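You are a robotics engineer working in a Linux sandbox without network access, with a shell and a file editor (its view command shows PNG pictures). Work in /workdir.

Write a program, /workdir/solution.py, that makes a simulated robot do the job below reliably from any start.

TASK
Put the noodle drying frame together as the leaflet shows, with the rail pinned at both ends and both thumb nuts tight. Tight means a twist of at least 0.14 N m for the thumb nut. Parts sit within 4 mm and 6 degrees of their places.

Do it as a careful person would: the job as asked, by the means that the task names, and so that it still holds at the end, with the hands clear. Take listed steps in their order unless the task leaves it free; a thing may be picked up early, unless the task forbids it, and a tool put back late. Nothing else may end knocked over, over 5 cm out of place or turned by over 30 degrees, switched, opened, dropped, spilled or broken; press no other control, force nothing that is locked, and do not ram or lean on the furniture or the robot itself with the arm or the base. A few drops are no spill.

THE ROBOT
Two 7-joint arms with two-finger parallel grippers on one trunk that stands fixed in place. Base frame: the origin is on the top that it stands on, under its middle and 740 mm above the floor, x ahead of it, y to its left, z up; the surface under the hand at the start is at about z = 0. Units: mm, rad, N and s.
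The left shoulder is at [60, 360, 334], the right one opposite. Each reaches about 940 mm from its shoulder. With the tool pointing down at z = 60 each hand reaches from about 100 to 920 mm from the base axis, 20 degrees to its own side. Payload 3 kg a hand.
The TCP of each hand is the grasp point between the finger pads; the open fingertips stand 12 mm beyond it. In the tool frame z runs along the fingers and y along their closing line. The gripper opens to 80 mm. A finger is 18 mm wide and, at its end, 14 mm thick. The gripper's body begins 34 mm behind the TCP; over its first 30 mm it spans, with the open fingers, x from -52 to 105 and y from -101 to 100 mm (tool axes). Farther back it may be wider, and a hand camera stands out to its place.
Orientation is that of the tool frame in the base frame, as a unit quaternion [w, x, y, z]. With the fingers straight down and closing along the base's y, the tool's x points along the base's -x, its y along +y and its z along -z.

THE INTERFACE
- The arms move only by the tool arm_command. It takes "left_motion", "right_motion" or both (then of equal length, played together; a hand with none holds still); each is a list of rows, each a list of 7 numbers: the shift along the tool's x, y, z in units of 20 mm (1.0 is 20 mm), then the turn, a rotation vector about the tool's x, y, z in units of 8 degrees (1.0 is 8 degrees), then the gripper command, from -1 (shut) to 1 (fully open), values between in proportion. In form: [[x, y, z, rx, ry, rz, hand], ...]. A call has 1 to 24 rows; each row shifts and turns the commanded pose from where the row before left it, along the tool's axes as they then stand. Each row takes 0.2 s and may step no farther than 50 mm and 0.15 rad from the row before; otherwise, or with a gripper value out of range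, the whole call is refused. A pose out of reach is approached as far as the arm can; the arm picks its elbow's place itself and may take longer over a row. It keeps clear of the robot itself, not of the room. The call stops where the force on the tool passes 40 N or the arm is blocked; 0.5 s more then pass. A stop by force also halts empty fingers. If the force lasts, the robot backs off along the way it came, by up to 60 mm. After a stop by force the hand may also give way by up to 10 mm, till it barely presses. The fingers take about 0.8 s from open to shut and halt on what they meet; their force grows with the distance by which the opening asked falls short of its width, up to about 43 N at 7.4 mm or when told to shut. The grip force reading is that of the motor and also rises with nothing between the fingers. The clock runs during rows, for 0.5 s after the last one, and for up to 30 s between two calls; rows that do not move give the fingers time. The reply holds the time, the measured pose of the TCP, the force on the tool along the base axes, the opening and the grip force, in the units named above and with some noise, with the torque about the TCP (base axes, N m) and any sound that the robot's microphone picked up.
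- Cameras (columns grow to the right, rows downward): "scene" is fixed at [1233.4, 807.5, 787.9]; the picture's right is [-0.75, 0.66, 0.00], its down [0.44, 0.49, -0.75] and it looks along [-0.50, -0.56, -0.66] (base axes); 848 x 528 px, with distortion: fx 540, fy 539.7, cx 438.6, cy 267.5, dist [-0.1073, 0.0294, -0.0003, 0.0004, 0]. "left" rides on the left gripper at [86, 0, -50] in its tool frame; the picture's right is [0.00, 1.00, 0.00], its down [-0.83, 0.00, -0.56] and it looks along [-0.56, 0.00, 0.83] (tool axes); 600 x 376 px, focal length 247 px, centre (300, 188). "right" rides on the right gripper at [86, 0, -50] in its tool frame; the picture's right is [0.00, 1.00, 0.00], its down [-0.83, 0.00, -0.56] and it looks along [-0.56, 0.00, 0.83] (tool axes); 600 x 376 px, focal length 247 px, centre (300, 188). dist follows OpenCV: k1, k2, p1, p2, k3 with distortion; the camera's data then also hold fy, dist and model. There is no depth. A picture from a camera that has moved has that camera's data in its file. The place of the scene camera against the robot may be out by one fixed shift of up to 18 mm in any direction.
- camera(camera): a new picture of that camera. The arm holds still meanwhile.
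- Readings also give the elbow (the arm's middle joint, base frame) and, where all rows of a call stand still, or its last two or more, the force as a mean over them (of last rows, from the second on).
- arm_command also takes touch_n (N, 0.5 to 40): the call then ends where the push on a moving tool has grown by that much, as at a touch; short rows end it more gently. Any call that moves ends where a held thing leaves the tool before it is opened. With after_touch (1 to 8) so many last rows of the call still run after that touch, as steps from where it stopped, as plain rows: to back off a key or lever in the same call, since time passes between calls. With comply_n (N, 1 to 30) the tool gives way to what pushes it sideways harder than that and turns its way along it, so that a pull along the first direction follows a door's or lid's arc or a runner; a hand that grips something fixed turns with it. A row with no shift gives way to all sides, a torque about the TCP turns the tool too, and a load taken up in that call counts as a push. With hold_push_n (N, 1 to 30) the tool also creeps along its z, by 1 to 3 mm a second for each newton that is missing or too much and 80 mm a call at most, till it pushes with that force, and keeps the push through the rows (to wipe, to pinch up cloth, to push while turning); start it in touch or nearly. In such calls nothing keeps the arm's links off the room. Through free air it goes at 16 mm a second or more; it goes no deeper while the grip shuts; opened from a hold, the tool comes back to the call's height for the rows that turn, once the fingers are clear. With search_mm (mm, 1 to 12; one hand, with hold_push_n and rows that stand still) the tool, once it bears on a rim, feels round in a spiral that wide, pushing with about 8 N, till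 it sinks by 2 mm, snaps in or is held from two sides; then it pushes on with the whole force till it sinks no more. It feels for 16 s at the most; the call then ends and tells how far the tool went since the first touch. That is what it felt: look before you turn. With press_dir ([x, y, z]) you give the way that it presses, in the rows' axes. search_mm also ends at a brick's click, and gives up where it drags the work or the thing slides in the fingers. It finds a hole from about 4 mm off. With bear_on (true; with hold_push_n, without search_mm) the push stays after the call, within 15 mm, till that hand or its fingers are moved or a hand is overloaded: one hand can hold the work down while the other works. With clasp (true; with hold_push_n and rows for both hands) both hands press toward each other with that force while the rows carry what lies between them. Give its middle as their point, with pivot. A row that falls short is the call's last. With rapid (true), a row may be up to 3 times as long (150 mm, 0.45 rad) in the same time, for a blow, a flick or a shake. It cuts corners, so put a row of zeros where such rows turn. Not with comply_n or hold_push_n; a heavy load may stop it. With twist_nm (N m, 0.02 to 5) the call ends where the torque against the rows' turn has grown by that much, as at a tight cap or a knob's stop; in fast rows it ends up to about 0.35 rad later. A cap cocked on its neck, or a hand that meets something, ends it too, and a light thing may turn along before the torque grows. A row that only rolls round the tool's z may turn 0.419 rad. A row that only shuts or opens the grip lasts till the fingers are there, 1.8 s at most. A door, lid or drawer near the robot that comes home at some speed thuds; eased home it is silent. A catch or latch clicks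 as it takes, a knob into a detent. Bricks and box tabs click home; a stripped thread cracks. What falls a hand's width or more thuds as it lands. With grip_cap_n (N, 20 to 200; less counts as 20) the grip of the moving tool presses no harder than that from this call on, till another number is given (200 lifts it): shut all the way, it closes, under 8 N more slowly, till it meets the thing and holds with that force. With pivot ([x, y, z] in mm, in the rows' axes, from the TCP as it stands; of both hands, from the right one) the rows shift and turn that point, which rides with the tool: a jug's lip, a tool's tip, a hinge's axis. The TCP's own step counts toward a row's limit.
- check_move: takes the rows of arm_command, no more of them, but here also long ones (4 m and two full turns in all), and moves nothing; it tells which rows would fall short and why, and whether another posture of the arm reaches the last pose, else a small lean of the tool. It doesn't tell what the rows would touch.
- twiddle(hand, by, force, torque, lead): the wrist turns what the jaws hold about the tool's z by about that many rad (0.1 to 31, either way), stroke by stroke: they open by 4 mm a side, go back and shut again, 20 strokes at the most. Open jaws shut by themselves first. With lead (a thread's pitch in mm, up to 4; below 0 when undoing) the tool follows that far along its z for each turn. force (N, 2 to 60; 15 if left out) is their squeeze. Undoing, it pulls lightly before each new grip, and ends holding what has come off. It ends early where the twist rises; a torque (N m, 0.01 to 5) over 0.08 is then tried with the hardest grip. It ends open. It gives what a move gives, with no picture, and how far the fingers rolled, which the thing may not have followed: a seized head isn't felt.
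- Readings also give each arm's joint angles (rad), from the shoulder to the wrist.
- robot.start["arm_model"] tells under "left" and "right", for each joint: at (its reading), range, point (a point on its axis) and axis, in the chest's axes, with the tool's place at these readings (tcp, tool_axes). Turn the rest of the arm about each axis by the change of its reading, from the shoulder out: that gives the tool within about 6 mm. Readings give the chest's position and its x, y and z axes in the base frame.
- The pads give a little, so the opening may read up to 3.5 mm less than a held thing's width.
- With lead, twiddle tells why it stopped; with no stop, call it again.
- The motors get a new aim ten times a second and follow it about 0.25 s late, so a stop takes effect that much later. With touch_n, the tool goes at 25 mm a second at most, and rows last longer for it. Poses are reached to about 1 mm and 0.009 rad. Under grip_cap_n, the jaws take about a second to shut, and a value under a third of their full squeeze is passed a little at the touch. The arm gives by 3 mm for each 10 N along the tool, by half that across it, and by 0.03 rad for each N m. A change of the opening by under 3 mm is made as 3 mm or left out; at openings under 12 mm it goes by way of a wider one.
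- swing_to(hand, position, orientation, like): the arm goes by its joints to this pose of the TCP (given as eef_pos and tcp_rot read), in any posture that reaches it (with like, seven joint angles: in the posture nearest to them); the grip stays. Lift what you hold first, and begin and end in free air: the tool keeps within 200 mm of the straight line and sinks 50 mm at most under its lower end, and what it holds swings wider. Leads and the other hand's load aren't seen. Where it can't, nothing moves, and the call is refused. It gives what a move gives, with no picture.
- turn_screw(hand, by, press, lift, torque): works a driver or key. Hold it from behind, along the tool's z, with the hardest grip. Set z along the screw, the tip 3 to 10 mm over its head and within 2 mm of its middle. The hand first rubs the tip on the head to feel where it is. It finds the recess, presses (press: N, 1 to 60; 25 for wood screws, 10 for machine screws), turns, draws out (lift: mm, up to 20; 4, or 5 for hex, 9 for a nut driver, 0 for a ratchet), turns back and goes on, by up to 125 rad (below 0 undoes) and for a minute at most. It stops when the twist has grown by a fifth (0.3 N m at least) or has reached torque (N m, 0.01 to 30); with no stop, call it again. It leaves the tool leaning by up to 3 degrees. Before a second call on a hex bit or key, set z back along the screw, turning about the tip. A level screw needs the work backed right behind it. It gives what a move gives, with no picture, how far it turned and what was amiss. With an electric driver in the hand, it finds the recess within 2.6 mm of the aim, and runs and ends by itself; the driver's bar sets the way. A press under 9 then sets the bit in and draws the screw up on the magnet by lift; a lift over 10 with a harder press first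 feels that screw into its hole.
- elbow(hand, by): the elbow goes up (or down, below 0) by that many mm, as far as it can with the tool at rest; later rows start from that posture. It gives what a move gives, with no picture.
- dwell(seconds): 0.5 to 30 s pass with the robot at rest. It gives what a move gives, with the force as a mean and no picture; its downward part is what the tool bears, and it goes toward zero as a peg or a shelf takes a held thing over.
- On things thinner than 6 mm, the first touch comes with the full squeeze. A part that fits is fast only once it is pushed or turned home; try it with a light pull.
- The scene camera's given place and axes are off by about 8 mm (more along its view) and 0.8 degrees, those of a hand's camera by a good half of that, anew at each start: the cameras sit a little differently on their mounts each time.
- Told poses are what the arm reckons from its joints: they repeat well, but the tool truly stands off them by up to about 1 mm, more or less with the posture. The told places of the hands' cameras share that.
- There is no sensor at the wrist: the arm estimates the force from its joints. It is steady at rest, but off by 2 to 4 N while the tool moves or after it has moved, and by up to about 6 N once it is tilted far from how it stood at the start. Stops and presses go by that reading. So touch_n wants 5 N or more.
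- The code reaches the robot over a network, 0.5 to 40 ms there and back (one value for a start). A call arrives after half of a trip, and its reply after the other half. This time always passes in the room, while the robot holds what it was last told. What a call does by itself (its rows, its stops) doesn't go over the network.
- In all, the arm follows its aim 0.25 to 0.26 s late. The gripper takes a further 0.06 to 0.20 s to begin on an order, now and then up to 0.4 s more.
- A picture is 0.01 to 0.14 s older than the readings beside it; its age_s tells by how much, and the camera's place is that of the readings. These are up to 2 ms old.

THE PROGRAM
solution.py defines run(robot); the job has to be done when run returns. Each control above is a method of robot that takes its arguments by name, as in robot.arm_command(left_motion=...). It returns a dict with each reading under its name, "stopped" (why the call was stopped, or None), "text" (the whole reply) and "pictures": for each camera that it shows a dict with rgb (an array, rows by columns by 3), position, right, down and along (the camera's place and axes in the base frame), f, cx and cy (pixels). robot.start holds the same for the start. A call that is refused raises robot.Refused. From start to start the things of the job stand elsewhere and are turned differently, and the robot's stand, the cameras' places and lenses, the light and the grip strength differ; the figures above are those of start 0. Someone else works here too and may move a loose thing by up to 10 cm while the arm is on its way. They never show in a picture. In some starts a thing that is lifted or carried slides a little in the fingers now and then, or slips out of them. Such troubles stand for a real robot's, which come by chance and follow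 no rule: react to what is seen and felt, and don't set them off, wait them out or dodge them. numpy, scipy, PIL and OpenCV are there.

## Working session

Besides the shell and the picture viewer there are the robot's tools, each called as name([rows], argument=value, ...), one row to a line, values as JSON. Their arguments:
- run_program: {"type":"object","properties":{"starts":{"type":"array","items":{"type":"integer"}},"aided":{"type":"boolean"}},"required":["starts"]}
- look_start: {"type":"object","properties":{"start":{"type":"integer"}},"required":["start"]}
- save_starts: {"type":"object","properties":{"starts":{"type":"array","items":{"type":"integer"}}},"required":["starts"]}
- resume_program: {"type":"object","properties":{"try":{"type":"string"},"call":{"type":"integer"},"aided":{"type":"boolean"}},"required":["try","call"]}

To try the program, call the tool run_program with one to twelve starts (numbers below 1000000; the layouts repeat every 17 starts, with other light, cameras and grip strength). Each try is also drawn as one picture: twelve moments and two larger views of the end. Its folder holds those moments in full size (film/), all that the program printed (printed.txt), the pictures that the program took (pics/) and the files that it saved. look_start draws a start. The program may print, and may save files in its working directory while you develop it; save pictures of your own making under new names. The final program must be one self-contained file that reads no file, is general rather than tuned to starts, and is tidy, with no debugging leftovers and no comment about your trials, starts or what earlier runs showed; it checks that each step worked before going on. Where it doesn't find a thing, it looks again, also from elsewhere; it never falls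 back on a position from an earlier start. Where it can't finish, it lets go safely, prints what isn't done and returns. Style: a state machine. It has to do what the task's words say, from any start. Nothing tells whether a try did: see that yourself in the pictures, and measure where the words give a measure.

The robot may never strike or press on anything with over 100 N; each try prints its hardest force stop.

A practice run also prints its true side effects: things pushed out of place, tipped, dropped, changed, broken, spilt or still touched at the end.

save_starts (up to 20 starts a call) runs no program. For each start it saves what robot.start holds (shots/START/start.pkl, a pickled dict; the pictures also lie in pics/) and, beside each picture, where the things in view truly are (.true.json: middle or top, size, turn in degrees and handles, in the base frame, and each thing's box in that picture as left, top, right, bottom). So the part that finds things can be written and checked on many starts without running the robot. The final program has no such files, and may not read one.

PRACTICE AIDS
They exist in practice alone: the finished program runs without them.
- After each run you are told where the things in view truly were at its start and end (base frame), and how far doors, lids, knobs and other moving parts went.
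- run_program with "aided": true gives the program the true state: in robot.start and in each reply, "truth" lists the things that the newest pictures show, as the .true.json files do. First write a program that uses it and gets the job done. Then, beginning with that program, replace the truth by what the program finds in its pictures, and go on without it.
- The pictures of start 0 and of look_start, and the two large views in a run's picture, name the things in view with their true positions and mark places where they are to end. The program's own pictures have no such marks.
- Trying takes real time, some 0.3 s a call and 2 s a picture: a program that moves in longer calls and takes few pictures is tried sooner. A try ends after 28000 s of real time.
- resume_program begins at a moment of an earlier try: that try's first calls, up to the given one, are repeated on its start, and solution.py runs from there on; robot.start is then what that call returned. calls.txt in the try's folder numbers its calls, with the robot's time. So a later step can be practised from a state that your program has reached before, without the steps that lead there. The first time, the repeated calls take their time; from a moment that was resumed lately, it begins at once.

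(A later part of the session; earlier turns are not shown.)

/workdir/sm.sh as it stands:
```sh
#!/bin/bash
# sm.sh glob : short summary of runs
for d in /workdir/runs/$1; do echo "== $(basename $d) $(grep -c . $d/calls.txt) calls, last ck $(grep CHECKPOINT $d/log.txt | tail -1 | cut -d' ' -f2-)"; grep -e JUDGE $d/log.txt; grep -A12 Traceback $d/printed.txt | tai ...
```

run_program(starts=[70,71,75,76,77,78,79,80,81,72,83,84], aided=true)

```text
start 70: the program ran to its end; ended at 1163 s after 587 calls; force stops 0; side effects: none; picture: runs/036_start70/film.png
truly, at the start (base frame, mm): frame plank middle [645.0, 156.0, 14.0], turned 82.0 degrees; frame upright middle [691.0, 377.0, 8.0], turned 0.0 degrees; notched arm middle [739.0, 521.0, 11.0], turned -87.0 degrees; locking pin middle [817.0, 202.0, 26.0], turned 90.0 degrees; frame upright middle [690.0, 448.0, 8.0], turned 3.0 degrees; notched arm middle [617.0, 631.0, 11.0], turned 87.0 degrees; locking pin middle [850.0, 311.0, 24.0], turned 171.0 degrees; frame rail middle [762.0, 149.0, 10.0], turned 87.0 degrees; drying rod middle [691.0, -308.0, 16.0], turned 175.0 degrees; drying rod middle [694.0, -268.0, 16.0], turned 175.0 degrees; drying rod middle [699.0, -224.0, 16.0], turned 175.0 degrees; drying rod middle [703.0, -183.0, 16.0], turned 175.0 degrees; drying rod middle [707.0, -141.0, 16.0], turned 175.0 degrees; drying rod middle [711.0, -99.0, 16.0], turned 175.0 degrees; thumb nut middle [747.0, -43.0, 8.0], turned -110.0 degrees; thumb nut middle [833.0, 67.0, 8.0], turned -143.0 degrees
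truly, at the end (base frame, mm): frame plank middle [646.0, 156.0, 14.0], turned 83.0 degrees; frame upright middle [631.0, 42.0, 118.0], turned -99.0 degrees; notched arm middle [661.0, 269.0, 209.0], turned -98.0 degrees; locking pin middle [664.0, 291.0, 101.0], turned 83.0 degrees; frame upright middle [661.0, 270.0, 118.0], turned -99.0 degrees; notched arm middle [631.0, 41.0, 209.0], turned 81.0 degrees; locking pin middle [628.0, 25.0, 101.0], turned -45.0 degrees; frame rail middle [646.0, 158.0, 97.0], turned 83.0 degrees; drying rod middle [707.0, 148.0, 217.0], turned -98.0 degrees; drying rod middle [677.0, 150.0, 217.0], turned 82.0 degrees; drying rod middle [585.0, 164.0, 217.0], turned -98.0 degrees; drying rod middle [614.0, 160.0, 217.0], turned -98.0 degrees; drying rod middle [737.0, 145.0, 217.0], turned -98.0 degrees; drying rod middle [555.0, 168.0, 217.0], turned 82.0 degrees; thumb nut middle [661.0, 270.0, 228.0], turned -61.0 degrees; thumb nut middle [631.0, 42.0, 228.0], turned -48.0 degrees
The frame is together.

start 71: the program ran to its end; ended at 1232 s after 637 calls; force stops 0; side effects: none; picture: runs/036_start71/film.png
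truly, at the start (base frame, mm): frame plank middle [563.0, 115.0, 14.0], turned -94.0 degrees; frame upright middle [735.0, 324.0, 8.0], turned 4.0 degrees; notched arm middle [648.0, 491.0, 11.0], turned 81.0 degrees; locking pin middle [811.0, 72.0, 24.0], turned -95.0 degrees; frame upright middle [705.0, 407.0, 8.0], turned -1.0 degrees; notched arm middle [736.0, 644.0, 11.0], turned -25.0 degrees; locking pin middle [807.0, 256.0, 24.0], turned 110.0 degrees; frame rail middle [729.0, 111.0, 10.0], turned -94.0 degrees; drying rod middle [635.0, -354.0, 16.0], turned 167.0 degrees; drying rod middle [643.0, -315.0, 16.0], turned 167.0 degrees; drying rod middle [653.0, -272.0, 16.0], turned 167.0 degrees; drying rod middle [662.0, -231.0, 16.0], turned 167.0 degrees; drying rod middle [671.0, -190.0, 16.0], turned 167.0 degrees; drying rod middle [681.0, -149.0, 16.0], turned 167.0 degrees; thumb nut middle [814.0, -42.0, 8.0], turned 158.0 degrees; thumb nut middle [830.0, 15.0, 8.0], turned -40.0 degrees
truly, at the end (base frame, mm): frame plank middle [564.0, 116.0, 14.0], turned -95.0 degrees; frame upright middle [555.0, 1.0, 118.0], turned -96.0 degrees; notched arm middle [555.0, 1.0, 209.0], turned 84.0 degrees; frame upright middle [574.0, 230.0, 118.0], turned -96.0 degrees; notched arm middle [574.0, 230.0, 209.0], turned -97.0 degrees; locking pin middle [553.0, -17.0, 101.0], turned -90.0 degrees; frame rail middle [564.0, 116.0, 97.0], turned -95.0 degrees; drying rod middle [533.0, 118.0, 217.0], turned -95.0 degrees; drying rod middle [626.0, 112.0, 217.0], turned 85.0 degrees; drying rod middle [596.0, 112.0, 217.0], turned -95.0 degrees; drying rod middle [503.0, 120.0, 217.0], turned -95.0 degrees; drying rod middle [656.0, 108.0, 217.0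], turned -95.0 degrees; drying rod middle [473.0, 121.0, 217.0], turned -95.0 degrees; thumb nut middle [555.0, 1.0, 228.0], turned 32.0 degrees; thumb nut middle [574.0, 230.0, 228.0], turned -13.0 degrees
Trouble: the arm has slipped out of the fingers.
The frame is together.

start 75: the program ran to its end; ended at 1276 s after 660 calls; force stops 0; side effects: none; picture: runs/036_start75/film.png
truly, at the start (base frame, mm): frame plank middle [642.0, 236.0, 14.0], turned 95.0 degrees; frame upright middle [706.0, 456.0, 8.0], turned 8.0 degrees; notched arm middle [563.0, 627.0, 11.0], turned -87.0 degrees; locking pin middle [834.0, 284.0, 26.0], turned 88.0 degrees; frame upright middle [663.0, 536.0, 8.0], turned -1.0 degrees; notched arm middle [743.0, 758.0, 11.0], turned -51.0 degrees; locking pin middle [850.0, 431.0, 24.0], turned -169.0 degrees; frame rail middle [743.0, 231.0, 10.0], turned 89.0 degrees; drying rod middle [660.0, -216.0, 16.0], turned 164.0 degrees; drying rod middle [671.0, -178.0, 16.0], turned 164.0 degrees; drying rod middle [684.0, -136.0, 16.0], turned 164.0 degrees; drying rod middle [696.0, -95.0, 16.0], turned 164.0 degrees; drying rod middle [708.0, -55.0, 16.0], turned 164.0 degrees; drying rod middle [720.0, -15.0, 16.0], turned 164.0 degrees; thumb nut middle [790.0, 115.0, 8.0], turned 39.0 degrees; thumb nut middle [833.0, 179.0, 8.0], turned -165.0 degrees
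truly, at the end (base frame, mm): frame plank middle [643.0, 235.0, 14.0], turned 95.0 degrees; frame upright middle [634.0, 350.0, 118.0], turned -85.0 degrees; notched arm middle [634.0, 350.0, 209.0], turned -85.0 degrees; locking pin middle [654.0, 102.0, 101.0], turned -102.0 degrees; frame upright middle [652.0, 121.0, 118.0], turned -87.0 degrees; notched arm middle [653.0, 121.0, 209.0], turned -86.0 degrees; locking pin middle [631.0, 368.0, 101.0], turned 157.0 degrees; frame rail middle [643.0, 235.0, 97.0], turned -85.0 degrees; drying rod middle [552.0, 228.0, 217.0], turned -85.0 degrees; drying rod middle [582.0, 232.0, 217.0], turned -85.0 degrees; drying rod middle [675.0, 238.0, 217.0], turned -85.0 degrees; drying rod middle [735.0, 243.0, 217.0], turned -85.0 degrees; drying rod middle [705.0, 241.0, 217.0], turned -85.0 degrees; drying rod middle [612.0, 233.0, 217.0], turned 95.0 degrees; thumb nut middle [634.0, 350.0, 228.0], turned 60.0 degrees; thumb nut middle [652.0, 121.0, 228.0], turned -140.0 degrees
Trouble: the arm has slipped out of the fingers.
The frame is together.

start 76: the program ran to its end; ended at 1158 s after 602 calls; force stops 0; side effects: none; picture: runs/036_start76/film.png
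truly, at the start (base frame, mm): frame plank middle [623.0, 222.0, 14.0], turned 98.0 degrees; frame upright middle [690.0, 470.0, 8.0], turned 3.0 degrees; notched arm middle [649.0, 626.0, 11.0], turned 88.0 degrees; locking pin middle [832.0, 237.0, 24.0], turned 133.0 degrees; frame upright middle [711.0, 539.0, 8.0], turned 3.0 degrees; notched arm middle [619.0, 743.0, 11.0], turned -86.0 degrees; locking pin middle [858.0, 438.0, 24.0], turned 147.0 degrees; frame rail middle [745.0, 251.0, 10.0], turned 92.0 degrees; drying rod middle [714.0, -210.0, 16.0], turned -167.0 degrees; drying rod middle [705.0, -171.0, 16.0], turned -167.0 degrees; drying rod middle [696.0, -128.0, 16.0], turned -167.0 degrees; drying rod middle [686.0, -87.0, 16.0], turned -167.0 degrees; drying rod middle [677.0, -46.0, 16.0], turned -167.0 degrees; drying rod middle [668.0, -5.0, 16.0], turned -167.0 degrees; thumb nut middle [820.0, 77.0, 8.0], turned -46.0 degrees; thumb nut middle [860.0, 169.0, 8.0], turned -103.0 degrees
truly, at the end (base frame, mm): frame plank middle [625.0, 222.0, 14.0], turned 98.0 degrees; frame upright middle [609.0, 336.0, 118.0], turned -81.0 degrees; notched arm middle [609.0, 337.0, 209.0], turned 99.0 degrees; locking pin middle [644.0, 89.0, 101.0], turned -50.0 degrees; frame upright middle [641.0, 108.0, 118.0], turned -81.0 degrees; notched arm middle [641.0, 109.0, 209.0], turned -81.0 degrees; locking pin middle [607.0, 354.0, 101.0], turned 120.0 degrees; frame rail middle [625.0, 221.0, 97.0], turned 98.0 degrees; drying rod middle [563.0, 214.0, 217.0], turned -82.0 degrees; drying rod middle [534.0, 209.0, 217.0], turned -82.0 degrees; drying rod middle [657.0, 228.0, 217.0], turned -82.0 degrees; drying rod middle [716.0, 235.0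, 217.0], turned -82.0 degrees; drying rod middle [686.0, 231.0, 217.0], turned -82.0 degrees; drying rod middle [594.0, 217.0, 217.0], turned -82.0 degrees; thumb nut middle [609.0, 336.0, 228.0], turned 24.0 degrees; thumb nut middle [641.0, 108.0, 228.0], turned 156.0 degrees
The frame is together.

start 77: the program ran to its end; ended at 1311 s after 666 calls; force stops 0; side effects: none; picture: runs/036_start77/film.png
truly, at the start (base frame, mm): frame plank middle [660.0, 153.0, 14.0], turned -88.0 degrees; frame upright middle [730.0, 363.0, 8.0], turned 9.0 degrees; notched arm middle [638.0, 688.0, 11.0], turned -97.0 degrees; locking pin middle [829.0, 216.0, 26.0], turned 88.0 degrees; frame upright middle [722.0, 441.0, 8.0], turned 6.0 degrees; notched arm middle [722.0, 567.0, 11.0], turned -82.0 degrees; locking pin middle [793.0, 221.0, 24.0], turned -88.0 degrees; frame rail middle [750.0, 150.0, 10.0], turned 90.0 degrees; drying rod middle [711.0, -301.0, 16.0], turned -172.0 degrees; drying rod middle [705.0, -262.0, 16.0], turned -172.0 degrees; drying rod middle [698.0, -218.0, 16.0], turned -172.0 degrees; drying rod middle [692.0, -176.0, 16.0], turned -172.0 degrees; drying rod middle [686.0, -135.0, 16.0], turned -172.0 degrees; drying rod middle [680.0, -93.0, 16.0], turned -172.0 degrees; thumb nut middle [838.0, 78.0, 8.0], turned 150.0 degrees; thumb nut middle [791.0, 160.0, 8.0], turned 80.0 degrees
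truly, at the end (base frame, mm): frame plank middle [662.0, 151.0, 14.0], turned -88.0 degrees; frame upright middle [666.0, 36.0, 118.0], turned -90.0 degrees; notched arm middle [659.0, 266.0, 209.0], turned -89.0 degrees; locking pin middle [666.0, 18.0, 101.0], turned -117.0 degrees; frame upright middle [659.0, 266.0, 118.0], turned -90.0 degrees; notched arm middle [666.0, 36.0, 209.0], turned -89.0 degrees; locking pin middle [658.0, 285.0, 101.0], turned -86.0 degrees; frame rail middle [662.0, 151.0, 97.0], turned 92.0 degrees; drying rod middle [600.0, 148.0, 217.0], turned -88.0 degrees; drying rod middle [630.0, 150.0, 217.0], turned -88.0 degrees; drying rod middle [694.0, 152.0, 217.0], turned -88.0 degrees; drying rod middle [571.0, 147.0, 217.0], turned -88.0 degrees; drying rod middle [754.0, 154.0, 217.0], turned -88.0 degrees; drying rod middle [724.0, 154.0, 217.0], turned -88.0 degrees; thumb nut middle [666.0, 36.0, 228.0], turned 101.0 degrees; thumb nut middle [659.0, 266.0, 228.0], turned 127.0 degrees
Trouble: something has been moved.
The frame is together.

start 78: the program ran to its end; ended at 1156 s after 608 calls; force stops 0; side effects: none; picture: runs/036_start78/film.png
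truly, at the start (base frame, mm): frame plank middle [640.0, 273.0, 14.0], turned 93.0 degrees; frame upright middle [658.0, 476.0, 8.0], turned -2.0 degrees; notched arm middle [725.0, 629.0, 11.0], turned 98.0 degrees; locking pin middle [834.0, 208.0, 24.0], turned 168.0 degrees; frame upright middle [698.0, 556.0, 8.0], turned 6.0 degrees; notched arm middle [680.0, 787.0, 11.0], turned -85.0 degrees; locking pin middle [871.0, 313.0, 24.0], turned -140.0 degrees; frame rail middle [741.0, 250.0, 10.0], turned 87.0 degrees; drying rod middle [668.0, -209.0, 16.0], turned -163.0 degrees; drying rod middle [657.0, -171.0, 16.0], turned -163.0 degrees; drying rod middle [643.0, -129.0, 16.0], turned -163.0 degrees; drying rod middle [631.0, -89.0, 16.0], turned -163.0 degrees; drying rod middle [618.0, -49.0, 16.0], turned -163.0 degrees; drying rod middle [606.0, -9.0, 16.0], turned -163.0 degrees; thumb nut middle [834.0, 107.0, 8.0], turned 89.0 degrees; thumb nut middle [808.0, 156.0, 8.0], turned -57.0 degrees
truly, at the end (base frame, mm): frame plank middle [640.0, 274.0, 14.0], turned 92.0 degrees; frame upright middle [635.0, 389.0, 118.0], turned -89.0 degrees; notched arm middle [635.0, 389.0, 209.0], turned 92.0 degrees; locking pin middle [634.0, 407.0, 101.0], turned 160.0 degrees; frame upright middle [645.0, 159.0, 118.0], turned 91.0 degrees; notched arm middle [645.0, 159.0, 209.0], turned -88.0 degrees; locking pin middle [646.0, 139.0, 101.0], turned 25.0 degrees; frame rail middle [640.0, 273.0, 97.0], turned 92.0 degrees; drying rod middle [548.0, 267.0, 217.0], turned 92.0 degrees; drying rod middle [579.0, 271.0, 217.0], turned -88.0 degrees; drying rod middle [672.0, 277.0, 217.0], turned -88.0 degrees; drying rod middle [609.0, 274.0,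 217.0], turned -88.0 degrees; drying rod middle [702.0, 278.0, 217.0], turned -88.0 degrees; drying rod middle [732.0, 279.0, 217.0], turned -88.0 degrees; thumb nut middle [635.0, 389.0, 228.0], turned 179.0 degrees; thumb nut middle [645.0, 159.0, 228.0], turned -57.0 degrees
The frame is together.

start 79: the program ran to its end; ended at 1398 s after 721 calls; force stops 0; side effects: none; picture: runs/036_start79/film.png
truly, at the start (base frame, mm): frame plank middle [647.0, 83.0, 14.0], turned -86.0 degrees; frame upright middle [642.0, 308.0, 8.0], turned 0.0 degrees; notched arm middle [753.0, 458.0, 11.0], turned -89.0 degrees; locking pin middle [849.0, 233.0, 26.0], turned 106.0 degrees; frame upright middle [757.0, 394.0, 8.0], turned 3.0 degrees; notched arm middle [669.0, 616.0, 11.0], turned 43.0 degrees; locking pin middle [787.0, 290.0, 24.0], turned -64.0 degrees; frame rail middle [750.0, 100.0, 10.0], turned 90.0 degrees; drying rod middle [718.0, -365.0, 16.0], turned -168.0 degrees; drying rod middle [709.0, -326.0, 16.0], turned -168.0 degrees; drying rod middle [700.0, -283.0, 16.0], turned -168.0 degrees; drying rod middle [691.0, -242.0, 16.0], turned -168.0 degrees; drying rod middle [682.0, -201.0, 16.0], turned -168.0 degrees; drying rod middle [673.0, -160.0, 16.0], turned -168.0 degrees; thumb nut middle [840.0, -12.0, 8.0], turned 130.0 degrees; thumb nut middle [792.0, 96.0, 8.0], turned 104.0 degrees
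truly, at the end (base frame, mm): frame plank middle [647.0, 83.0, 14.0], turned -86.0 degrees; frame upright middle [639.0, 198.0, 118.0], turned -87.0 degrees; notched arm middle [639.0, 198.0, 209.0], turned -87.0 degrees; locking pin middle [656.0, -49.0, 101.0], turned 15.0 degrees; frame upright middle [655.0, -32.0, 118.0], turned 92.0 degrees; notched arm middle [655.0, -32.0, 209.0], turned -87.0 degrees; locking pin middle [638.0, 218.0, 101.0], turned -52.0 degrees; frame rail middle [647.0, 84.0, 97.0], turned 94.0 degrees; drying rod middle [679.0, 87.0, 217.0], turned -86.0 degrees; drying rod middle [556.0, 78.0, 217.0], turned -86.0 degrees; drying rod middle [586.0, 79.0, 217.0], turned -86.0 degrees; drying rod middle [709.0, 89.0, 217.0], turned -86.0 degrees; drying rod middle [615.0, 81.0, 217.0], turned -86.0 degrees; drying rod middle [739.0, 90.0, 217.0], turned -86.0 degrees; thumb nut middle [655.0, -32.0, 228.0], turned -124.0 degrees; thumb nut middle [639.0, 198.0, 228.0], turned 114.0 degrees
Trouble: the fingers missed the rail.
Trouble: the fingers missed the rail.
The frame is together.

start 80: the program ran to its end; ended at 1196 s after 660 calls; force stops 0; side effects: none; picture: runs/036_start80/film.png
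truly, at the start (base frame, mm): frame plank middle [573.0, 166.0, 14.0], turned -102.0 degrees; frame upright middle [693.0, 375.0, 8.0], turned 9.0 degrees; notched arm middle [702.0, 519.0, 11.0], turned 88.0 degrees; locking pin middle [777.0, 228.0, 24.0], turned -174.0 degrees; frame upright middle [690.0, 448.0, 8.0], turned 3.0 degrees; notched arm middle [701.0, 713.0, 11.0], turned 139.0 degrees; locking pin middle [856.0, 272.0, 26.0], turned -103.0 degrees; frame rail middle [712.0, 152.0, 10.0], turned 98.0 degrees; drying rod middle [711.0, -284.0, 16.0], turned -161.0 degrees; drying rod middle [698.0, -247.0, 16.0], turned -161.0 degrees; drying rod middle [683.0, -205.0, 16.0], turned -161.0 degrees; drying rod middle [670.0, -165.0, 16.0], turned -161.0 degrees; drying rod middle [656.0, -125.0, 16.0], turned -161.0 degrees; drying rod middle [643.0, -86.0, 16.0], turned -161.0 degrees; thumb nut middle [825.0, 0.0, 8.0], turned -94.0 degrees; thumb nut middle [778.0, 141.0, 8.0], turned -17.0 degrees
truly, at the end (base frame, mm): frame plank middle [578.0, 182.0, 14.0], turned -102.0 degrees; frame upright middle [554.0, 69.0, 118.0], turned -104.0 degrees; notched arm middle [603.0, 294.0, 209.0], turned 78.0 degrees; locking pin middle [550.0, 51.0, 101.0], turned -12.0 degrees; frame upright middle [603.0, 294.0, 118.0], turned -104.0 degrees; notched arm middle [554.0, 69.0, 209.0], turned 77.0 degrees; locking pin middle [606.0, 313.0, 101.0], turned -146.0 degrees; frame rail middle [578.0, 182.0, 97.0], turned 78.0 degrees; drying rod middle [610.0, 175.0, 217.0], turned -102.0 degrees; drying rod middle [517.0, 193.0, 217.0], turned -102.0 degrees; drying rod middle [488.0, 201.0, 217.0], turned -102.0 degrees; drying rod middle [547.0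, 189.0, 217.0], turned -102.0 degrees; drying rod middle [669.0, 164.0, 217.0], turned -102.0 degrees; drying rod middle [639.0, 168.0, 217.0], turned -102.0 degrees; thumb nut middle [554.0, 69.0, 228.0], turned 163.0 degrees; thumb nut middle [603.0, 294.0, 228.0], turned 4.0 degrees
The frame is together.

start 81: the program ran to its end; ended at 1253 s after 647 calls; force stops 0; side effects: none; picture: runs/036_start81/film.png
truly, at the start (base frame, mm): frame plank middle [636.0, 103.0, 14.0], turned 81.0 degrees; frame upright middle [772.0, 321.0, 8.0], turned 11.0 degrees; notched arm middle [612.0, 532.0, 11.0], turned -92.0 degrees; locking pin middle [757.0, 119.0, 24.0], turned -170.0 degrees; frame upright middle [716.0, 415.0, 8.0], turned -5.0 degrees; notched arm middle [735.0, 643.0, 11.0], turned -64.0 degrees; locking pin middle [752.0, 237.0, 24.0], turned -6.0 degrees; frame rail middle [800.0, 100.0, 10.0], turned 90.0 degrees; drying rod middle [681.0, -325.0, 16.0], turned 172.0 degrees; drying rod middle [687.0, -286.0, 16.0], turned 172.0 degrees; drying rod middle [693.0, -242.0, 16.0], turned 172.0 degrees; drying rod middle [699.0, -201.0, 16.0], turned 172.0 degrees; drying rod middle [705.0, -159.0, 16.0], turned 172.0 degrees; drying rod middle [711.0, -118.0, 16.0], turned 172.0 degrees; thumb nut middle [854.0, -29.0, 8.0], turned -12.0 degrees; thumb nut middle [893.0, 72.0, 8.0], turned 74.0 degrees
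truly, at the end (base frame, mm): frame plank middle [636.0, 102.0, 14.0], turned 81.0 degrees; frame upright middle [655.0, 215.0, 118.0], turned -101.0 degrees; notched arm middle [655.0, 215.0, 209.0], turned -101.0 degrees; locking pin middle [615.0, -29.0, 101.0], turned 21.0 degrees; frame upright middle [617.0, -12.0, 118.0], turned -99.0 degrees; notched arm middle [617.0, -12.0, 209.0], turned -98.0 degrees; locking pin middle [659.0, 234.0, 101.0], turned -10.0 degrees; frame rail middle [637.0, 103.0, 97.0], turned 80.0 degrees; drying rod middle [668.0, 96.0, 217.0], turned -100.0 degrees; drying rod middle [697.0, 91.0, 217.0], turned -99.0 degrees; drying rod middle [605.0, 107.0, 217.0], turned -100.0 degrees; drying rod middle [575.0, 111.0, 217.0], turned -99.0 degrees; drying rod middle [727.0, 85.0, 217.0], turned -100.0 degrees; drying rod middle [546.0, 116.0, 217.0], turned -100.0 degrees; thumb nut middle [617.0, -12.0, 228.0], turned -102.0 degrees; thumb nut middle [655.0, 215.0, 228.0], turned -179.0 degrees
Trouble: something has been moved.
The frame is together.

start 72: the program ran to its end; ended at 1657 s after 952 calls; force stops 0; side effects: none; picture: runs/036_start72/film.png
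truly, at the start (base frame, mm): frame plank middle [385.0, -127.0, 14.0], turned -84.0 degrees; frame upright middle [439.0, 116.0, 8.0], turned 13.0 degrees; notched arm middle [420.0, 272.0, 11.0], turned 90.0 degrees; locking pin middle [519.0, 45.0, 24.0], turned -21.0 degrees; frame upright middle [447.0, 207.0, 8.0], turned 6.0 degrees; notched arm middle [288.0, 415.0, 11.0], turned 105.0 degrees; locking pin middle [598.0, 114.0, 24.0], turned -104.0 degrees; frame rail middle [502.0, -160.0, 10.0], turned 90.0 degrees; drying rod middle [425.0, -568.0, 16.0], turned -179.0 degrees; drying rod middle [424.0, -529.0, 16.0], turned -179.0 degrees; drying rod middle [423.0, -485.0, 16.0], turned -179.0 degrees; drying rod middle [422.0, -443.0, 16.0], turned -179.0 degrees; drying rod middle [421.0, -401.0, 16.0], turned -179.0 degrees; drying rod middle [420.0, -359.0, 16.0], turned -179.0 degrees; thumb nut middle [583.0, -216.0, 8.0], turned 2.0 degrees; thumb nut middle [584.0, -148.0, 8.0], turned -72.0 degrees
truly, at the end (base frame, mm): frame plank middle [384.0, -127.0, 14.0], turned -84.0 degrees; frame upright middle [396.0, -241.0, 118.0], turned 95.0 degrees; notched arm middle [373.0, -12.0, 209.0], turned 96.0 degrees; locking pin middle [370.0, 7.0, 101.0], turned 155.0 degrees; frame upright middle [373.0, -12.0, 118.0], turned -84.0 degrees; notched arm middle [396.0, -242.0, 209.0], turned -84.0 degrees; locking pin middle [397.0, -259.0, 101.0], turned -118.0 degrees; frame rail middle [384.0, -126.0, 97.0], turned 96.0 degrees; drying rod middle [475.0, -116.0, 217.0], turned -84.0 degrees; drying rod middle [445.0, -119.0, 217.0], turned -84.0 degrees; drying rod middle [415.0, -122.0, 217.0], turned -84.0 degrees; drying rod middle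 [322.0, -132.0, 217.0], turned -84.0 degrees; drying rod middle [353.0, -132.0, 217.0], turned -84.0 degrees; drying rod middle [292.0, -139.0, 217.0], turned -84.0 degrees; thumb nut middle [373.0, -12.0, 228.0], turned -2.0 degrees; thumb nut middle [396.0, -242.0, 228.0], turned -97.0 degrees
Trouble: no clear way for the right arm.
Trouble: the rod cannot be brought to its place as it is held.
The frame is together.

start 83: the program ran to its end; ended at 1112 s after 580 calls; force stops 0; side effects: none; picture: runs/036_start83/film.png
truly, at the start (base frame, mm): frame plank middle [567.0, 77.0, 14.0], turned 83.0 degrees; frame upright middle [690.0, 277.0, 8.0], turned 5.0 degrees; notched arm middle [714.0, 439.0, 11.0], turned 88.0 degrees; locking pin middle [801.0, 123.0, 26.0], turned 63.0 degrees; frame upright middle [742.0, 365.0, 8.0], turned 5.0 degrees; notched arm middle [754.0, 504.0, 11.0], turned 99.0 degrees; locking pin middle [832.0, 279.0, 24.0], turned -2.0 degrees; frame rail middle [724.0, 66.0, 10.0], turned 90.0 degrees; drying rod middle [694.0, -350.0, 16.0], turned 177.0 degrees; drying rod middle [696.0, -310.0, 16.0], turned 177.0 degrees; drying rod middle [698.0, -266.0, 16.0], turned 177.0 degrees; drying rod middle [701.0, -224.0, 16.0], turned 177.0 degrees; drying rod middle [703.0, -182.0, 16.0], turned 177.0 degrees; drying rod middle [706.0, -140.0, 16.0], turned 177.0 degrees; thumb nut middle [827.0, -57.0, 8.0], turned -59.0 degrees; thumb nut middle [773.0, -54.0, 8.0], turned -119.0 degrees
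truly, at the end (base frame, mm): frame plank middle [568.0, 77.0, 14.0], turned 83.0 degrees; frame upright middle [554.0, -37.0, 118.0], turned -99.0 degrees; notched arm middle [554.0, -37.0, 209.0], turned 81.0 degrees; locking pin middle [586.0, 210.0, 101.0], turned 49.0 degrees; frame upright middle [583.0, 191.0, 118.0], turned -99.0 degrees; notched arm middle [583.0, 191.0, 209.0], turned 82.0 degrees; locking pin middle [552.0, -56.0, 101.0], turned 145.0 degrees; frame rail middle [568.0, 77.0, 97.0], turned 83.0 degrees; drying rod middle [600.0, 73.0, 217.0], turned -97.0 degrees; drying rod middle [630.0, 70.0, 217.0], turned -97.0 degrees; drying rod middle [660.0, 67.0, 217.0], turned -97.0 degrees; drying rod middle [506.0, 84.0, 217.0], turned -97.0 degrees; drying rod middle [477.0, 87.0, 217.0], turned 83.0 degrees; drying rod middle [537.0, 81.0, 217.0], turned -97.0 degrees; thumb nut middle [554.0, -37.0, 228.0], turned 158.0 degrees; thumb nut middle [583.0, 191.0, 228.0], turned -76.0 degrees
The frame is together.

start 84: the program ran to its end; ended at 1202 s after 633 calls; force stops 0; side effects: none; picture: runs/036_start84/film.png
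truly, at the start (base frame, mm): frame plank middle [597.0, 170.0, 14.0], turned 77.0 degrees; frame upright middle [739.0, 376.0, 8.0], turned 6.0 degrees; notched arm middle [730.0, 539.0, 11.0], turned 92.0 degrees; locking pin middle [787.0, 90.0, 24.0], turned -112.0 degrees; frame upright middle [675.0, 454.0, 8.0], turned 5.0 degrees; notched arm middle [742.0, 645.0, 11.0], turned 120.0 degrees; locking pin middle [803.0, 301.0, 24.0], turned 145.0 degrees; frame rail middle [750.0, 150.0, 10.0], turned 90.0 degrees; drying rod middle [649.0, -326.0, 16.0], turned 178.0 degrees; drying rod middle [650.0, -286.0, 16.0], turned 178.0 degrees; drying rod middle [652.0, -242.0, 16.0], turned 178.0 degrees; drying rod middle [653.0, -200.0, 16.0], turned 178.0 degrees; drying rod middle [655.0, -158.0, 16.0], turned 178.0 degrees; drying rod middle [656.0, -116.0, 16.0], turned 178.0 degrees; thumb nut middle [723.0, -43.0, 8.0], turned -82.0 degrees; thumb nut middle [836.0, 60.0, 8.0], turned 5.0 degrees
truly, at the end (base frame, mm): frame plank middle [600.0, 177.0, 14.0], turned 77.0 degrees; frame upright middle [626.0, 289.0, 118.0], turned -105.0 degrees; notched arm middle [573.0, 64.0, 209.0], turned 76.0 degrees; locking pin middle [569.0, 48.0, 101.0], turned -95.0 degrees; frame upright middle [573.0, 65.0, 118.0], turned 76.0 degrees; notched arm middle [625.0, 289.0, 209.0], turned 76.0 degrees; locking pin middle [630.0, 309.0, 101.0], turned 112.0 degrees; frame rail middle [600.0, 179.0, 97.0], turned 77.0 degrees; drying rod middle [510.0, 200.0, 217.0], turned -103.0 degrees; drying rod middle [569.0, 185.0, 217.0], turned -103.0 degrees; drying rod middle [631.0, 170.0, 217.0], turned -103.0 degrees; drying rod middle [540.0, 192.0, 217.0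], turned -103.0 degrees; drying rod middle [660.0, 163.0, 217.0], turned -103.0 degrees; drying rod middle [689.0, 157.0, 217.0], turned -103.0 degrees; thumb nut middle [573.0, 65.0, 228.0], turned -77.0 degrees; thumb nut middle [626.0, 289.0, 228.0], turned 21.0 degrees
The frame is together.
```

```bash
cd /workdir && ./sm.sh "036*" 150 8
```

```text
== 036_start70 587 calls, last ck 15 call 573 cpu 195.0
JUDGE upright 1.5 1.5 | rail 2.1 | pin 2.7 2.7 | arm 0.9 2.3 | nut 1.4 1.4 | rod 0.4 0.7 2.2 0.3 0.7 0.9 t 1162.7
524:SHIFTED rail [ 1.94 -0.05 97.9 -0.89 0.03 0.01] [ 0.67 -0.09 97.8 -1.19 0.02 -0.03] 535 542
== 036_start71 637 calls, last ck 15 call 619 cpu 196.6
JUDGE upright 1.6 1.3 | rail 0.5 | pin 0.8 1.0 | arm 1.6 1.2 | nut 1.6 1.2 | rod 3.1 1.6 1.2 1.2 1.4 0.4 t 1231.8
243:SLID [-123.22 -1.89 66.04 1.05 -154.32 -0.12] [-117.79 0.54 68.76 -0.04 -152.37 0.28] 0.7522331646395682 0.8928774553863286
384:SHIFTED upright [-115.66 -0.38 28.14 0.4 0.66 -0.31] [-115.69 -0.49 28.08 -0.02 1.94 -0.22] 817 844
554:TROUBLE the arm has slipped out of the fingers
597:SEEK 645.873781489034 490.9828441606879 [('nut', [516.0, -418.0, 0.0, 0.0, 0.0, 0.0], 0.98), ('arm', [645.93, 491.02, 0.0, 0.0, 0.0, 81.33], 0.97)
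779:SHIFTED arm [ -0.23 0.17 170.21 0.11 0.62 -1.35] [ 0.23 0.25 170.17 0.05 -0.45 -0.11] 791 927
790:SHIFTED arm [ 0. 0.02 170.18 0.16 1.29 0.3 ] [ 0.38 0.14 170.19 0.03 -0.5 -0.77] 784 915
== 036_start72 952 calls, last ck 15 call 799 cpu 268.8
JUDGE upright 1.3 1.5 | rail 1.1 | pin 0.9 1.7 | arm 1.2 0.4 | nut 1.2 0.4 | rod 2.4 1.5 1.9 1.9 1.7 1.5 t 1656.6
322:SLID [-47.12 0.92 27.81 147.46 -0.17 102.47] [-51.11 1.02 27.35 144.48 0.13 106.91] 0.23799147921248007 0.9658880568971667
507:SHIFTED upright [-116.1 0.26 28.12 -0.29 -1.7 -0.3 ] [-116.09 0.31 28.14 -0.26 -1.85 -0.23] 719 750
570:SHIFTED upright [-115.78 -0.44 28.4 -1.71 1.96 -0.02] [-115.31 0.17 27.93 0.1 0.16 0.01] 412 504
571:SHIFTED rail [-21.93 0.52 97.92 0.36 -0.12 -0.13] [-24.39 0.57 97.88 0.73 -0.2 -0.14] 504 518
662:SLID [-11.33 -0.56 16.91 90.77 90.7 52.42] [-9.95 0.95 18.1 91.08 91.36 51.78] 0.2564102564102564 1.0
705:TROUBLE no clear way for the right arm
1013:SHIFTED arm [ 0.14 -0.06 170.5 0.12 0.06 -0.26] [ 0.24 -0.04 170.51 0.12 -0.41 -0.98] 811 885
1033:SHIFTED arm [ 0.04 0.01 170.54 0.03 0.67 -2.17] [ 0.4 0.06 170.45 -0.01 -0.2 2. ] 698 906
== 036_start75 660 calls, last ck 15 call 644 cpu 233.9
JUDGE upright 2.0 1.3 | rail 0.5 | pin 1.0 0.8 | arm 1.6 1.2 | nut 1.9 1.2 | rod 0.4 0.7 0.3 1.2 2.5 1.2 t 1275.8
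558: heard: thud
559:TROUBLE the arm has slipped out of the fingers
591:SEEK 791.0505839728962 586.5255758773724 [('nut', [372.0, 734.0, 0.0, 0.0, 0.0, 0.0], 0.98), ('arm', [796.79, 600.93, 13.98, -90.03, 53.05, 90.03]
689:SLID [ -0.04 -0.36 15.21 -118.99 -119.72 15.66] [ 0.65 -0.4 14.88 -118.71 -119.76 15.84] 0.6899399377103965 0.7489482403762564
== 036_start76 602 calls, last ck 15 call 586 cpu 193.9
JUDGE upright 1.0 1.0 | rail 1.1 | pin 0.7 1.1 | arm 1.9 0.2 | nut 0.9 0.9 | rod 0.3 0.6 1.6 0.9 0.9 0.3 t 1158.1
247:SLID [-124.25 0.16 64.78 175.72 0.02 -38.83] [-124.86 0.24 74.09 174.55 0.09 -43.6 ] 0.8458910860634583 0.8941512868435121
261:SLID [-124.97 -0.66 74.11 0.55 -151.96 0.06] [-128.38 0.69 66.88 -0.13 -155.15 -0.01] 0.4897716228481625 0.9779002249743393
402:SHIFTED upright [115.79 0.22 28. 0.49 0.92 -0.31] [115.85 -0.01 28.19 -0.04 -1.92 -0.16] 728 793
432:SHIFTED rail [22.62 -0.24 98. 0.24 -0.06 0.02] [27.8 -0.26 97.91 0.39 0.03 0.01] 432 443
730:SHIFTED upright [-116.02 -0.07 28.27 0.24 0.25 1.34] [-116.05 -0.07 28.2 0.25 0.29 1.43] 739 859
== 036_start77 666 calls, last ck 15 call 652 cpu 269.1
JUDGE upright 1.5 1.1 | rail 0.5 | pin 0.8 1.2 | arm 1.4 0.9 | nut 1.4 0.9 | rod 1.2 0.9 0.2 0.2 0.9 0.3 t 1310.5
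79:LOOSE nut [842.41 82.1 -0. 0. 0. 0. ] [836.41 88.1 -0. 0. 0. 0. ]
80:GONE nut [836.41 88.1 -0. 0. 0. 0. ]
81:TROUBLE something has been moved
120:SEEK 836.4082474373353 88.09584426971655 [('nut', [792.05, 159.98, 0.01, 0.0, 0.0, -0.0], 0.95), ('nut', [845.69, -18.76, -0.0, 0.0, -0.0, -0.0], 
472:SHIFTED upright [115.67 0.35 28. -2.19 -0.71 -0.33] [115.7 0.42 28.09 -1.87 -1.85 0.17] 833 881
909:SHIFTED arm [ 0.07 0.13 170.18 -0.16 0.4 -0.99] [ -0.09 0.2 170.13 -0.13 0.31 0.04] 926 1042
919:SHIFTED arm [ -0.19 0.28 170.32 -0.33 0.35 -0.03] [ -0.24 0.3 170.25 -0.17 0.27 -0.89] 915 1035
== 036_start78 608 calls, last ck 15 call 593 cpu 187.4
JUDGE upright 1.4 1.4 | rail 1.1 | pin 1.8 1.7 | arm 1.3 1.3 | nut 1.3 1.3 | rod 1.8 1.8 1.9 1.5 1.3 3.8 t 1156.0
816:SHIFTED arm [ -0.32 -0.08 170.23 -0.43 1.52 -0.8 ] [ -0.14 -0.05 170.12 -0.23 0.58 0.54] 839 941
826:SHIFTED arm [ -0.25 -0.05 170.14 -0.25 0.6 0.99] [ -0.16 -0.1 170.17 -0.31 0.35 -0.13] 869 948
== 036_start79 721 calls, last ck 15 call 707 cpu 292.4
JUDGE upright 0.9 0.9 | rail 1.1 | pin 1.5 1.8 | arm 0.7 0.7 | nut 0.7 0.7 | rod 1.6 0.9 0.3 1.8 1.7 0.7 t 1397.6
318:TROUBLE the fingers missed the rail
339:LOOSE pin [787.51 291.24 29.01 -0. 0. 1.03] [793.51 293.24 29.01 -0. 0. 1.03]
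340:GONE pin [793.51 293.24 29.01 -0. 0. 1.03]
355:SEEK 793.5068471142055 293.23507257777885 [('nut', [588.0, 410.0, 0.0, 0.0, 0.0, 0.0], 0.98), ('pin', [817.61, 387.3, 8.99, 82.6, 59.58, -82.6], 0
371:TROUBLE the fingers missed the rail
391:GONE rail [741.21 99.79 9.97 -0.02 -0. 89.42]
410:SEEK 741.205886559055 99.78529085097286 [('pin', [817.61, 387.3, 8.99, 82.6, 59.58, -82.6], 0.92), ('rail', [740.25, 70.53, 9.97, 127.96, 126.59, 
791:entered arm True [ 1.1 -1.8 21.4] [ 0.2 -0.7 -0.6]
== 036_start80 660 calls, last ck 15 call 619 cpu 194.9
JUDGE upright 1.8 0.7 | rail 0.5 | pin 0.5 0.5 | arm 1.7 0.5 | nut 1.7 0.5 | rod 0.2 1.9 0.5 0.8 1.2 1.5 t 1196.1
315:SHIFTED upright [-116.08 -0.16 27.98 -1.68 -1.26 -0.62] [-116.04 -0.11 27.92 -1.49 -1.77 -0.23] 746 769
336:SHIFTED upright [-115.7 -0.09 27.88 -0.72 1.68 -0.25] [-115.73 0.02 28.06 -0.47 1.99 -0.55] 720 782
353:SHIFTED upright [-116.07 -0.05 28.04 -0.58 1.65 -0.41] [-116.34 -0.01 28.03 -0.09 -1.57 0.35] 800 849
364:SHIFTED upright [-115.61 0.16 27.98 0.02 -0.8 -0.32] [-115.89 0.05 28.09 -0.37 2.02 0.15] 828 847
375:SHIFTED upright [-116.12 0.1 28.03 -0.8 1.58 -0.82] [-116.32 0.08 28.07 -0.38 -1.79 0.29] 801 841
396:SHIFTED plank [574.32 170.03 -0.36 0. 0.02 78.04] [575.37 174.31 -0.47 0.02 -0. 77.99] 613 767
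397:SHIFTED upright [116.25 -0.06 28.1 -0.09 -1.41 -1.25] [115.92 0.02 28.3 0.8 1.58 -0.61] 767 799
408:SHIFTED upright [-116.34 -0.23 28.02 -0.57 -1.54 -0.43] [-116.26 0. 28.05 -0.34 -1.82 0.18] 720 741
== 036_start81 647 calls, last ck 15 call 632 cpu 210.3
JUDGE upright 1.1 1.9 | rail 1.5 | pin 1.4 2.1 | arm 1.0 1.8 | nut 1.0 1.8 | rod 2.6 1.3 1.1 0.6 0.8 1.0 t 1252.5
172:entered upright True [-1.6 -3. 25.9] [0.8 0.6 0.2]
182:SLID [-48.33 -0.59 26.4 -0.06 109.08 0.13] [-48.74 -0.37 26.11 -0.02 108.71 -0.19] 0.6630272124354385 0.9598155673182084
250:SHIFTED upright [115.47 0.44 29.33 -0.07 0.06 -0.71] [115.07 0.27 28.98 0.03 -0.14 -0.31] 213 253
270:GONE rail [808.54 101.28 9.73 -0.02 -0.02 87.65]
271:TROUBLE something has been moved
313:SEEK 808.5355905952094 101.28187911719422 [('nut', [444.0, 626.0, 0.0, 0.0, 0.0, 0.0], 0.99), ('rail', [787.02, 51.94, 10.0, 129.85, 124.65, -0.0]
549:SHIFTED upright [-115.9 -0.19 28.28 -0.31 0.47 1.19] [-115.69 0.16 28.02 -0.18 -0.02 0.04] 219 244
694:SHIFTED rail [-1.49 -0.2 97.96 -0.34 0.09 0.11] [-5.41 -0.32 97.89 -0.49 0.13 0.13] 475 480
== 036_start83 580 calls, last ck 15 call 565 cpu 183.3
JUDGE upright 1.2 1.5 | rail 0.5 | pin 0.6 1.7 | arm 1.1 1.4 | nut 1.1 1.4 | rod 1.4 0.8 0.3 0.8 0.8 1.3 t 1111.7
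== 036_start84 633 calls, last ck 15 call 616 cpu 193.5
JUDGE upright 1.5 1.1 | rail 2.1 | pin 1.9 1.5 | arm 0.9 1.5 | nut 1.4 1.0 | rod 1.0 0.5 0.3 0.8 1.1 2.3 t 1201.5
209:SLID [-48.25 0.1 27.57 147.29 -0.01 103.34] [-48.48 0.11 27.67 147.26 -0.03 103.33] 0.8137665475989873 0.9779927086783029
407:SHIFTED plank [597.61 172.45 -0.17 -0. -0.02 76.87] [598.66 176.91 -0.16 0.01 -0.05 76.85] 524 620
408:SHIFTED upright [116.05 0.08 28.42 -1.4 -1.48 0.51] [116.04 0. 28.17 -0.72 -3.19 -0.6 ] 620 647
423:SHIFTED upright [116. 0.02 27.98 -1.08 -2.58 0.66] [115.57 0.02 28.1 -0.25 -0.01 -0.04] 657 792
463:SHIFTED rail [-22.43 -0.86 97.94 0.18 0.02 0.07] [-26.93 -0.99 97.86 0.22 -0.09 0.02] 407 434
625:SHIFTED upright [-116.04 0.02 28.04 0.17 -0.01 0.08] [-116.05 -0.01 27.94 -0.22 0.16 0.15] 371 383
868:SHIFTED rail [ 0.74 -0.34 97.97 -0.3 0.04 0.05] [ 3.06 -0.44 98.05 -0.31 -0.03 0.06] 755 767
```

```bash
cd /workdir && for s in 78 71 70 81 75; do echo == $s; grep -e "seated rod" -e "inspect rod" -e "PLAN rod" -e ASTRAY runs/036_start$s/log.txt | sed -E 's/ +/ /g; s/cpu.*//' | cut -c1-130; done; grep -n JUDGE xj.py harness.py | cut -c1-100
```

```text
== 78
PLAN rod left 0.07 [616.89 -50.29 16.04] [ 0. 0. 7.5 180. -0. -0.01] False 
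seated rod [ 0. -0.11 1.33 -0. -0.07 -0.13] host [640.06 273.07 0.18 -0.01 0. 92.21]
PLAN rod left 0.05 [604.32 -10.14 16.04] [ 0. 0. 7.5 180. -0. -0. ] False 
seated rod [ 0. -0.42 1.42 -0. -0.08 -0.08] host [640. 273.26 0.04 -0.01 -0. 92.23]
PLAN rod left 0.05 [629.37 -90.59 16.02] [ -0. 0. 7.5 180. 0. 0. ] False 
seated rod [ 0. -0.54 1.97 0. -0.01 -0.02] host [639.97 273.1 0.46 -0. 0.01 92.17]
PLAN rod left 0.13 [ 641.79 -130.83 15.99] [ -0. 0. 7.5 180. 0. 0.01] False 
seated rod [ 0. -0.41 1.54 0. -0.13 -0.1 ] host [640.16 273.22 0.4 -0.02 0.01 92.21]
PLAN rod right 0.8 [ 667.29 -211.42 15.98] [ -0. 0. 9.42 178.46 -0. -23.48] False 
seated rod [-0. -0.01 1.35 -0. 0.21 0.01] host [639.61 272.9 0.14 -0. 0.02 92.23]
PLAN rod left 0.8 [ 655.36 -173.15 15.98] [ -0. 0. 9.42 178.46 0. 23.5 ] False 
seated rod [-0. -0.64 1.6 0. 0.15 -0. ] host [639.91 272.95 0.73 0.01 0.02 92.17]
 inspect rod [-2.02 0.98 0.61 0. 0.21 0.06] 0.89 300 [1. 1.]
 inspect rod [0.68 0.18 0.69 0. 0.27 0. ] 0.92 309 [1. 1.]
 inspect rod [ 1.73 -0.21 0.69 0. 0.1 -0.08] 0.98 294 [1. 1.]
 inspect rod [ 1.89 -0.26 0.73 0. 0.05 -0.03] 0.96 281 [1. 1.]
 inspect rod [ 2.33 -0.55 0.53 -0. 0.07 -0.07] 0.94 290 [1. 1.]
 inspect rod [ 2.27 -0.44 0.6 -0. 0.05 -0.04] 0.9 279 [0.99 1. ]
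== 71
PLAN rod right 0.09 [ 643.03 -316.31 15.99] [ 0. -0. 7.5 0. -180. -0. ] False 
seated rod [-0. -0.17 1.45 0. 0.29 0.01] host [563.56 115.88 -0.05 0. 0.01 85.34]
PLAN rod right 0.11 [ 671.84 -190.71 16.03] [ 0. -0. 7.5 -180. -0. 0.01] False 
seated rod [-0. -0.35 1.08 0. 0.32 0.07] host [563.52 115.7 0.16 -0.01 0. 85.29]
PLAN rod right 0.16 [ 652.85 -273.01 16. ] [ 0. -0. 7.5 -180. -0. 0. ] False 
seated rod [-0. 0.01 1.17 -0. 0.56 0.08] host [563.88 115.55 0.41 -0.02 0.01 85.32]
PLAN rod right 0.27 [ 634.34 -355.35 16.01] [ 0. -0. 7.5 -180. -0. 0. ] False 
seated rod [-0. 0.01 1.29 -0. 0.49 0.07] host [563.89 115.52 0.48 -0.02 0.01 85.34]
PLAN rod right 0.34 [ 661.9 -231.88 16. ] [ 0. 0. 7.5 180. -0. -0. ] False 
seated rod [-0. -0.34 1.43 0. 0.52 -0.02] host [563.94 115.49 0.48 -0.02 0.02 85.32]
PLAN rod right 0.49 [ 681.1 -149.57 16.04] [ 0. 0. 7.5 180. -0. -0.01] False 
seated rod [-0. -0.26 1.17 -0. 0.58 0.06] host [564.06 115.3 0.6 -0.02 0.02 85.28]
 inspect rod [-1.73 0.23 0.84 0. 0.29 0.13] 0.96 266 [0.98 1. ]
 inspect rod [0.48 0.6 0.19 0. 0.14 0.03] 0.93 265 [0.99 1. ]
 inspect rod [-0.46 0.31 0.43 0. 0.27 0.11] 0.91 246 [0.99 1. ]
 inspect rod [-0.08 0.21 0.6 -0. 0.22 -0.05] 0.99 291 [1. 1.]
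 inspect rod [ 2.41 -0.06 0.41 -0. 0.1 -0.01] 0.98 314 [1. 1.]
 inspect rod [ 1.32 0.05 0.41 -0. 0.06 -0.04] 0.97 305 [1. 1.]
== 70
PLAN rod left 0.83 [ 705.88 -141.45 16.05] [ 0. -0. 9.42 0. -165. -0. ] False 
seated rod [-0. 0.71 0.8 -0. 0.13 0.1 ] host [645.81 155.75 -0.23 0. -0.01 82.36]
PLAN rod right 0.73 [ 693.29 -269.59 16.04] [ -0. 0. 9.42 -0. 165. -0. ] False 
seated rod [-0. 0.18 1.11 -0. 0.09 0.07] host [646.28 156. 0.05 -0.01 -0.01 82.26]
PLAN rod right 0.16 [ 701.67 -183.43 16.06] [ -0. -0. 7.5 -180. 0. -0.01] False 
seated rod [-0. -0.16 0.99 0. 0.26 0.01] host [646.57 156.13 0.53 -0.01 -0. 82.39]
PLAN rod right 0.13 [ 697.51 -225.33 16.04] [ -0. 0. 7.5 180. 0. 0.01] False 
seated rod [-0. -0.39 0.91 0. 0.21 -0.05] host [645.93 155.71 0.61 -0. 0.01 82.43]
PLAN rod right 1.44 [ 689.69 -309.41 16.03] [ 0. 0. 9.42 178.46 -0. -23.5 ] False 
seated rod [-0. -0.57 1.14 0. 0.29 0.09] host [645.82 156.04 0.27 0. 0.01 82.47]
PLAN rod right 0.29 [710.62 -99.54 16.05] [ -0. -0. 7.5 0. 180. 0. ] False 
seated rod [-0. -0.31 0.82 -0. 0.29 0.12] host [646.51 156.21 0.77 0. 0.01 82.34]
 inspect rod [ 0.89 0.13 0.4 0. -0.09 -0.05] 0.95 283 [0.98 1. ]
 inspect rod [ 1.32 -0.13 0.68 0. -0.11 -0.04] 0.9 273 [0.99 1. ]
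 inspect rod [ 0.55 0.33 0.8 0. -0.11 0.06] 0.91 258 [0.99 1. ]
 inspect rod [-1.13 0.11 0.55 -0. 0.01 0.01] 0.97 260 [1. 1.]
 inspect rod [ 0.44 -0.11 0.63 -0. -0.01 0.02] 0.9 251 [1. 1.]
 inspect rod [ 1.97 -0.42 0.36 0. 0.05 -0.05] 0.87 234 [0.95 1. ]
== 81
PLAN rod right 0.71 [ 686.12 -288.23 16.04] [ -0. 0. 9.42 178.46 -0. -23.49] False 
seated rod [-0. 0.28 1.58 -0. 0.32 0.15] host [636.42 101.05 -0.1 -0. -0. 80.41]
PLAN rod right 0.11 [ 680.46 -327.72 16.04] [ -0. 0. 7.5 180. 0. 0. ] False 
seated rod [-0. 0.4 2.32 -0. 0.63 0.01] host [636.72 101.06 0.18 -0.02 -0. 80.51]
PLAN rod right 0.12 [ 692.54 -244.15 16.03] [ -0. 0. 7.5 180. 0. 0.01] False 
seated rod [-0. 0.13 2.08 -0. 0.57 -0.09] host [636.78 101.11 0.4 -0.02 0. 80.55]
PLAN rod right 0.11 [ 698.63 -202.57 16.06] [ -0. 0. 7.5 180. 0. 0. ] False 
seated rod [-0. 0.08 1.72 -0. 0.53 -0.06] host [636.48 100.81 0.48 -0.02 0.01 80.58]
PLAN rod right 2.24 [ 711.47 -118.99 16.07] [ -30. -0. 7.5 -180. -0. 0.02] False 
seated rod [-0. -0.13 1.79 -0. 0.61 0.14] host [636.29 100.37 0.35 0. 0.01 80.46]
PLAN rod right 0.75 [ 705.27 -160.69 16.06] [ 0. -0. 9.42 -178.46 -0. 23.5 ] False 
seated rod [-0. 0.2 0.81 -0. 0.26 0.01] host [636.81 100.95 0.37 -0.02 -0. 80.47]
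 inspect rod [ 0.01 0.5 0.6 -0. 0.04 0.02] 0.91 237 [0.98 1. ]
 inspect rod [-0.09 0.77 0.28 0. 0.08 0.03] 0.95 250 [0.98 1. ]
 inspect rod [ 0.49 0.58 0.43 0. -0.03 -0.04] 0.94 227 [0.98 1. ]
 inspect rod [-0.05 0.27 0.58 -0. 0.13 -0.04] 0.98 226 [0.98 1. ]
 inspect rod [ 0.04 0.02 0.43 0. 0.03 -0.06] 0.96 254 [0.97 1. ]
 inspect rod [-1.27 -0.24 0.46 -0. -0.02 -0.06] 0.94 241 [0.97 1. ]
== 75
PLAN rod left 0.14 [707.81 -55.47 16.02] [ 0. -0. 7.5 0. -179.99 -0. ] False 
seated rod [ 0. 0.87 0.86 -0. -0.21 -0.01] host [644.31 235.63 0.32 -0.02 -0.01 94.61]
PLAN rod left 0.42 [695.58 -95.89 16.01] [ 0. -0. 9.42 0. -165. -0. ] False 
seated rod [ 0. 0.57 0.52 -0. -0.06 0.02] host [644.08 235.61 0.33 -0.01 -0.01 94.57]
PLAN rod left 0.38 [720.65 -15.33 16.04] [ 0. 0. 7.5 180. -0. -0.01] False 
seated rod [ 0. 0.18 1.13 0. -0.09 0.03] host [644.45 235.57 0.65 -0.01 -0.01 94.54]
PLAN rod left 0.46 [ 683.49 -136.14 16. ] [ 0. -0. 9.42 0. -165. -0. ] False 
seated rod [ 0. 0.21 0.78 -0. -0.06 -0.01] host [644.46 235.31 0.75 -0.01 -0. 94.61]
PLAN rod left 0.65 [ 671.03 -178.91 16.01] [ -0. -0. 9.42 0. -165. -0. ] False 
seated rod [ 0. 0.03 0.96 0. 0.02 -0.09] host [644.23 235.31 0.89 0.02 0. 94.57]
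PLAN rod right 0.34 [ 659.5 -217.27 16.02] [ 0. -0. 7.5 -180. -0. 0. ] False 
seated rod [-0. -0.49 1.28 0. 0.18 0.04] host [643.36 235.69 0.25 0.04 0.01 94.56]
 inspect rod [ 0.91 0.04 0.7 0. 0.3 -0.01] 0.93 321 [0.99 1. ]
 inspect rod [ 1.82 -0.31 1.08 0. 0.07 -0.02] 0.93 311 [0.98 1. ]
 inspect rod [ 0.93 -0.39 0.66 0. 0.01 -0.04] 0.9 272 [1. 1.]
 inspect rod [-0.08 -0.34 0.78 -0. -0.02 -0.03] 0.96 252 [1. 0.92]
 inspect rod [ 0.6 -0.5 0.58 0. -0.02 -0.06] 0.92 246 [0.98 0.98]
 inspect rod [-0.27 -0.23 0.55 0. -0.06 0.01] 0.91 242 [0.94 0.99]
xj.py:13:    log('JUDGE',' | '.join(out),'t',robot.last['time'])
```

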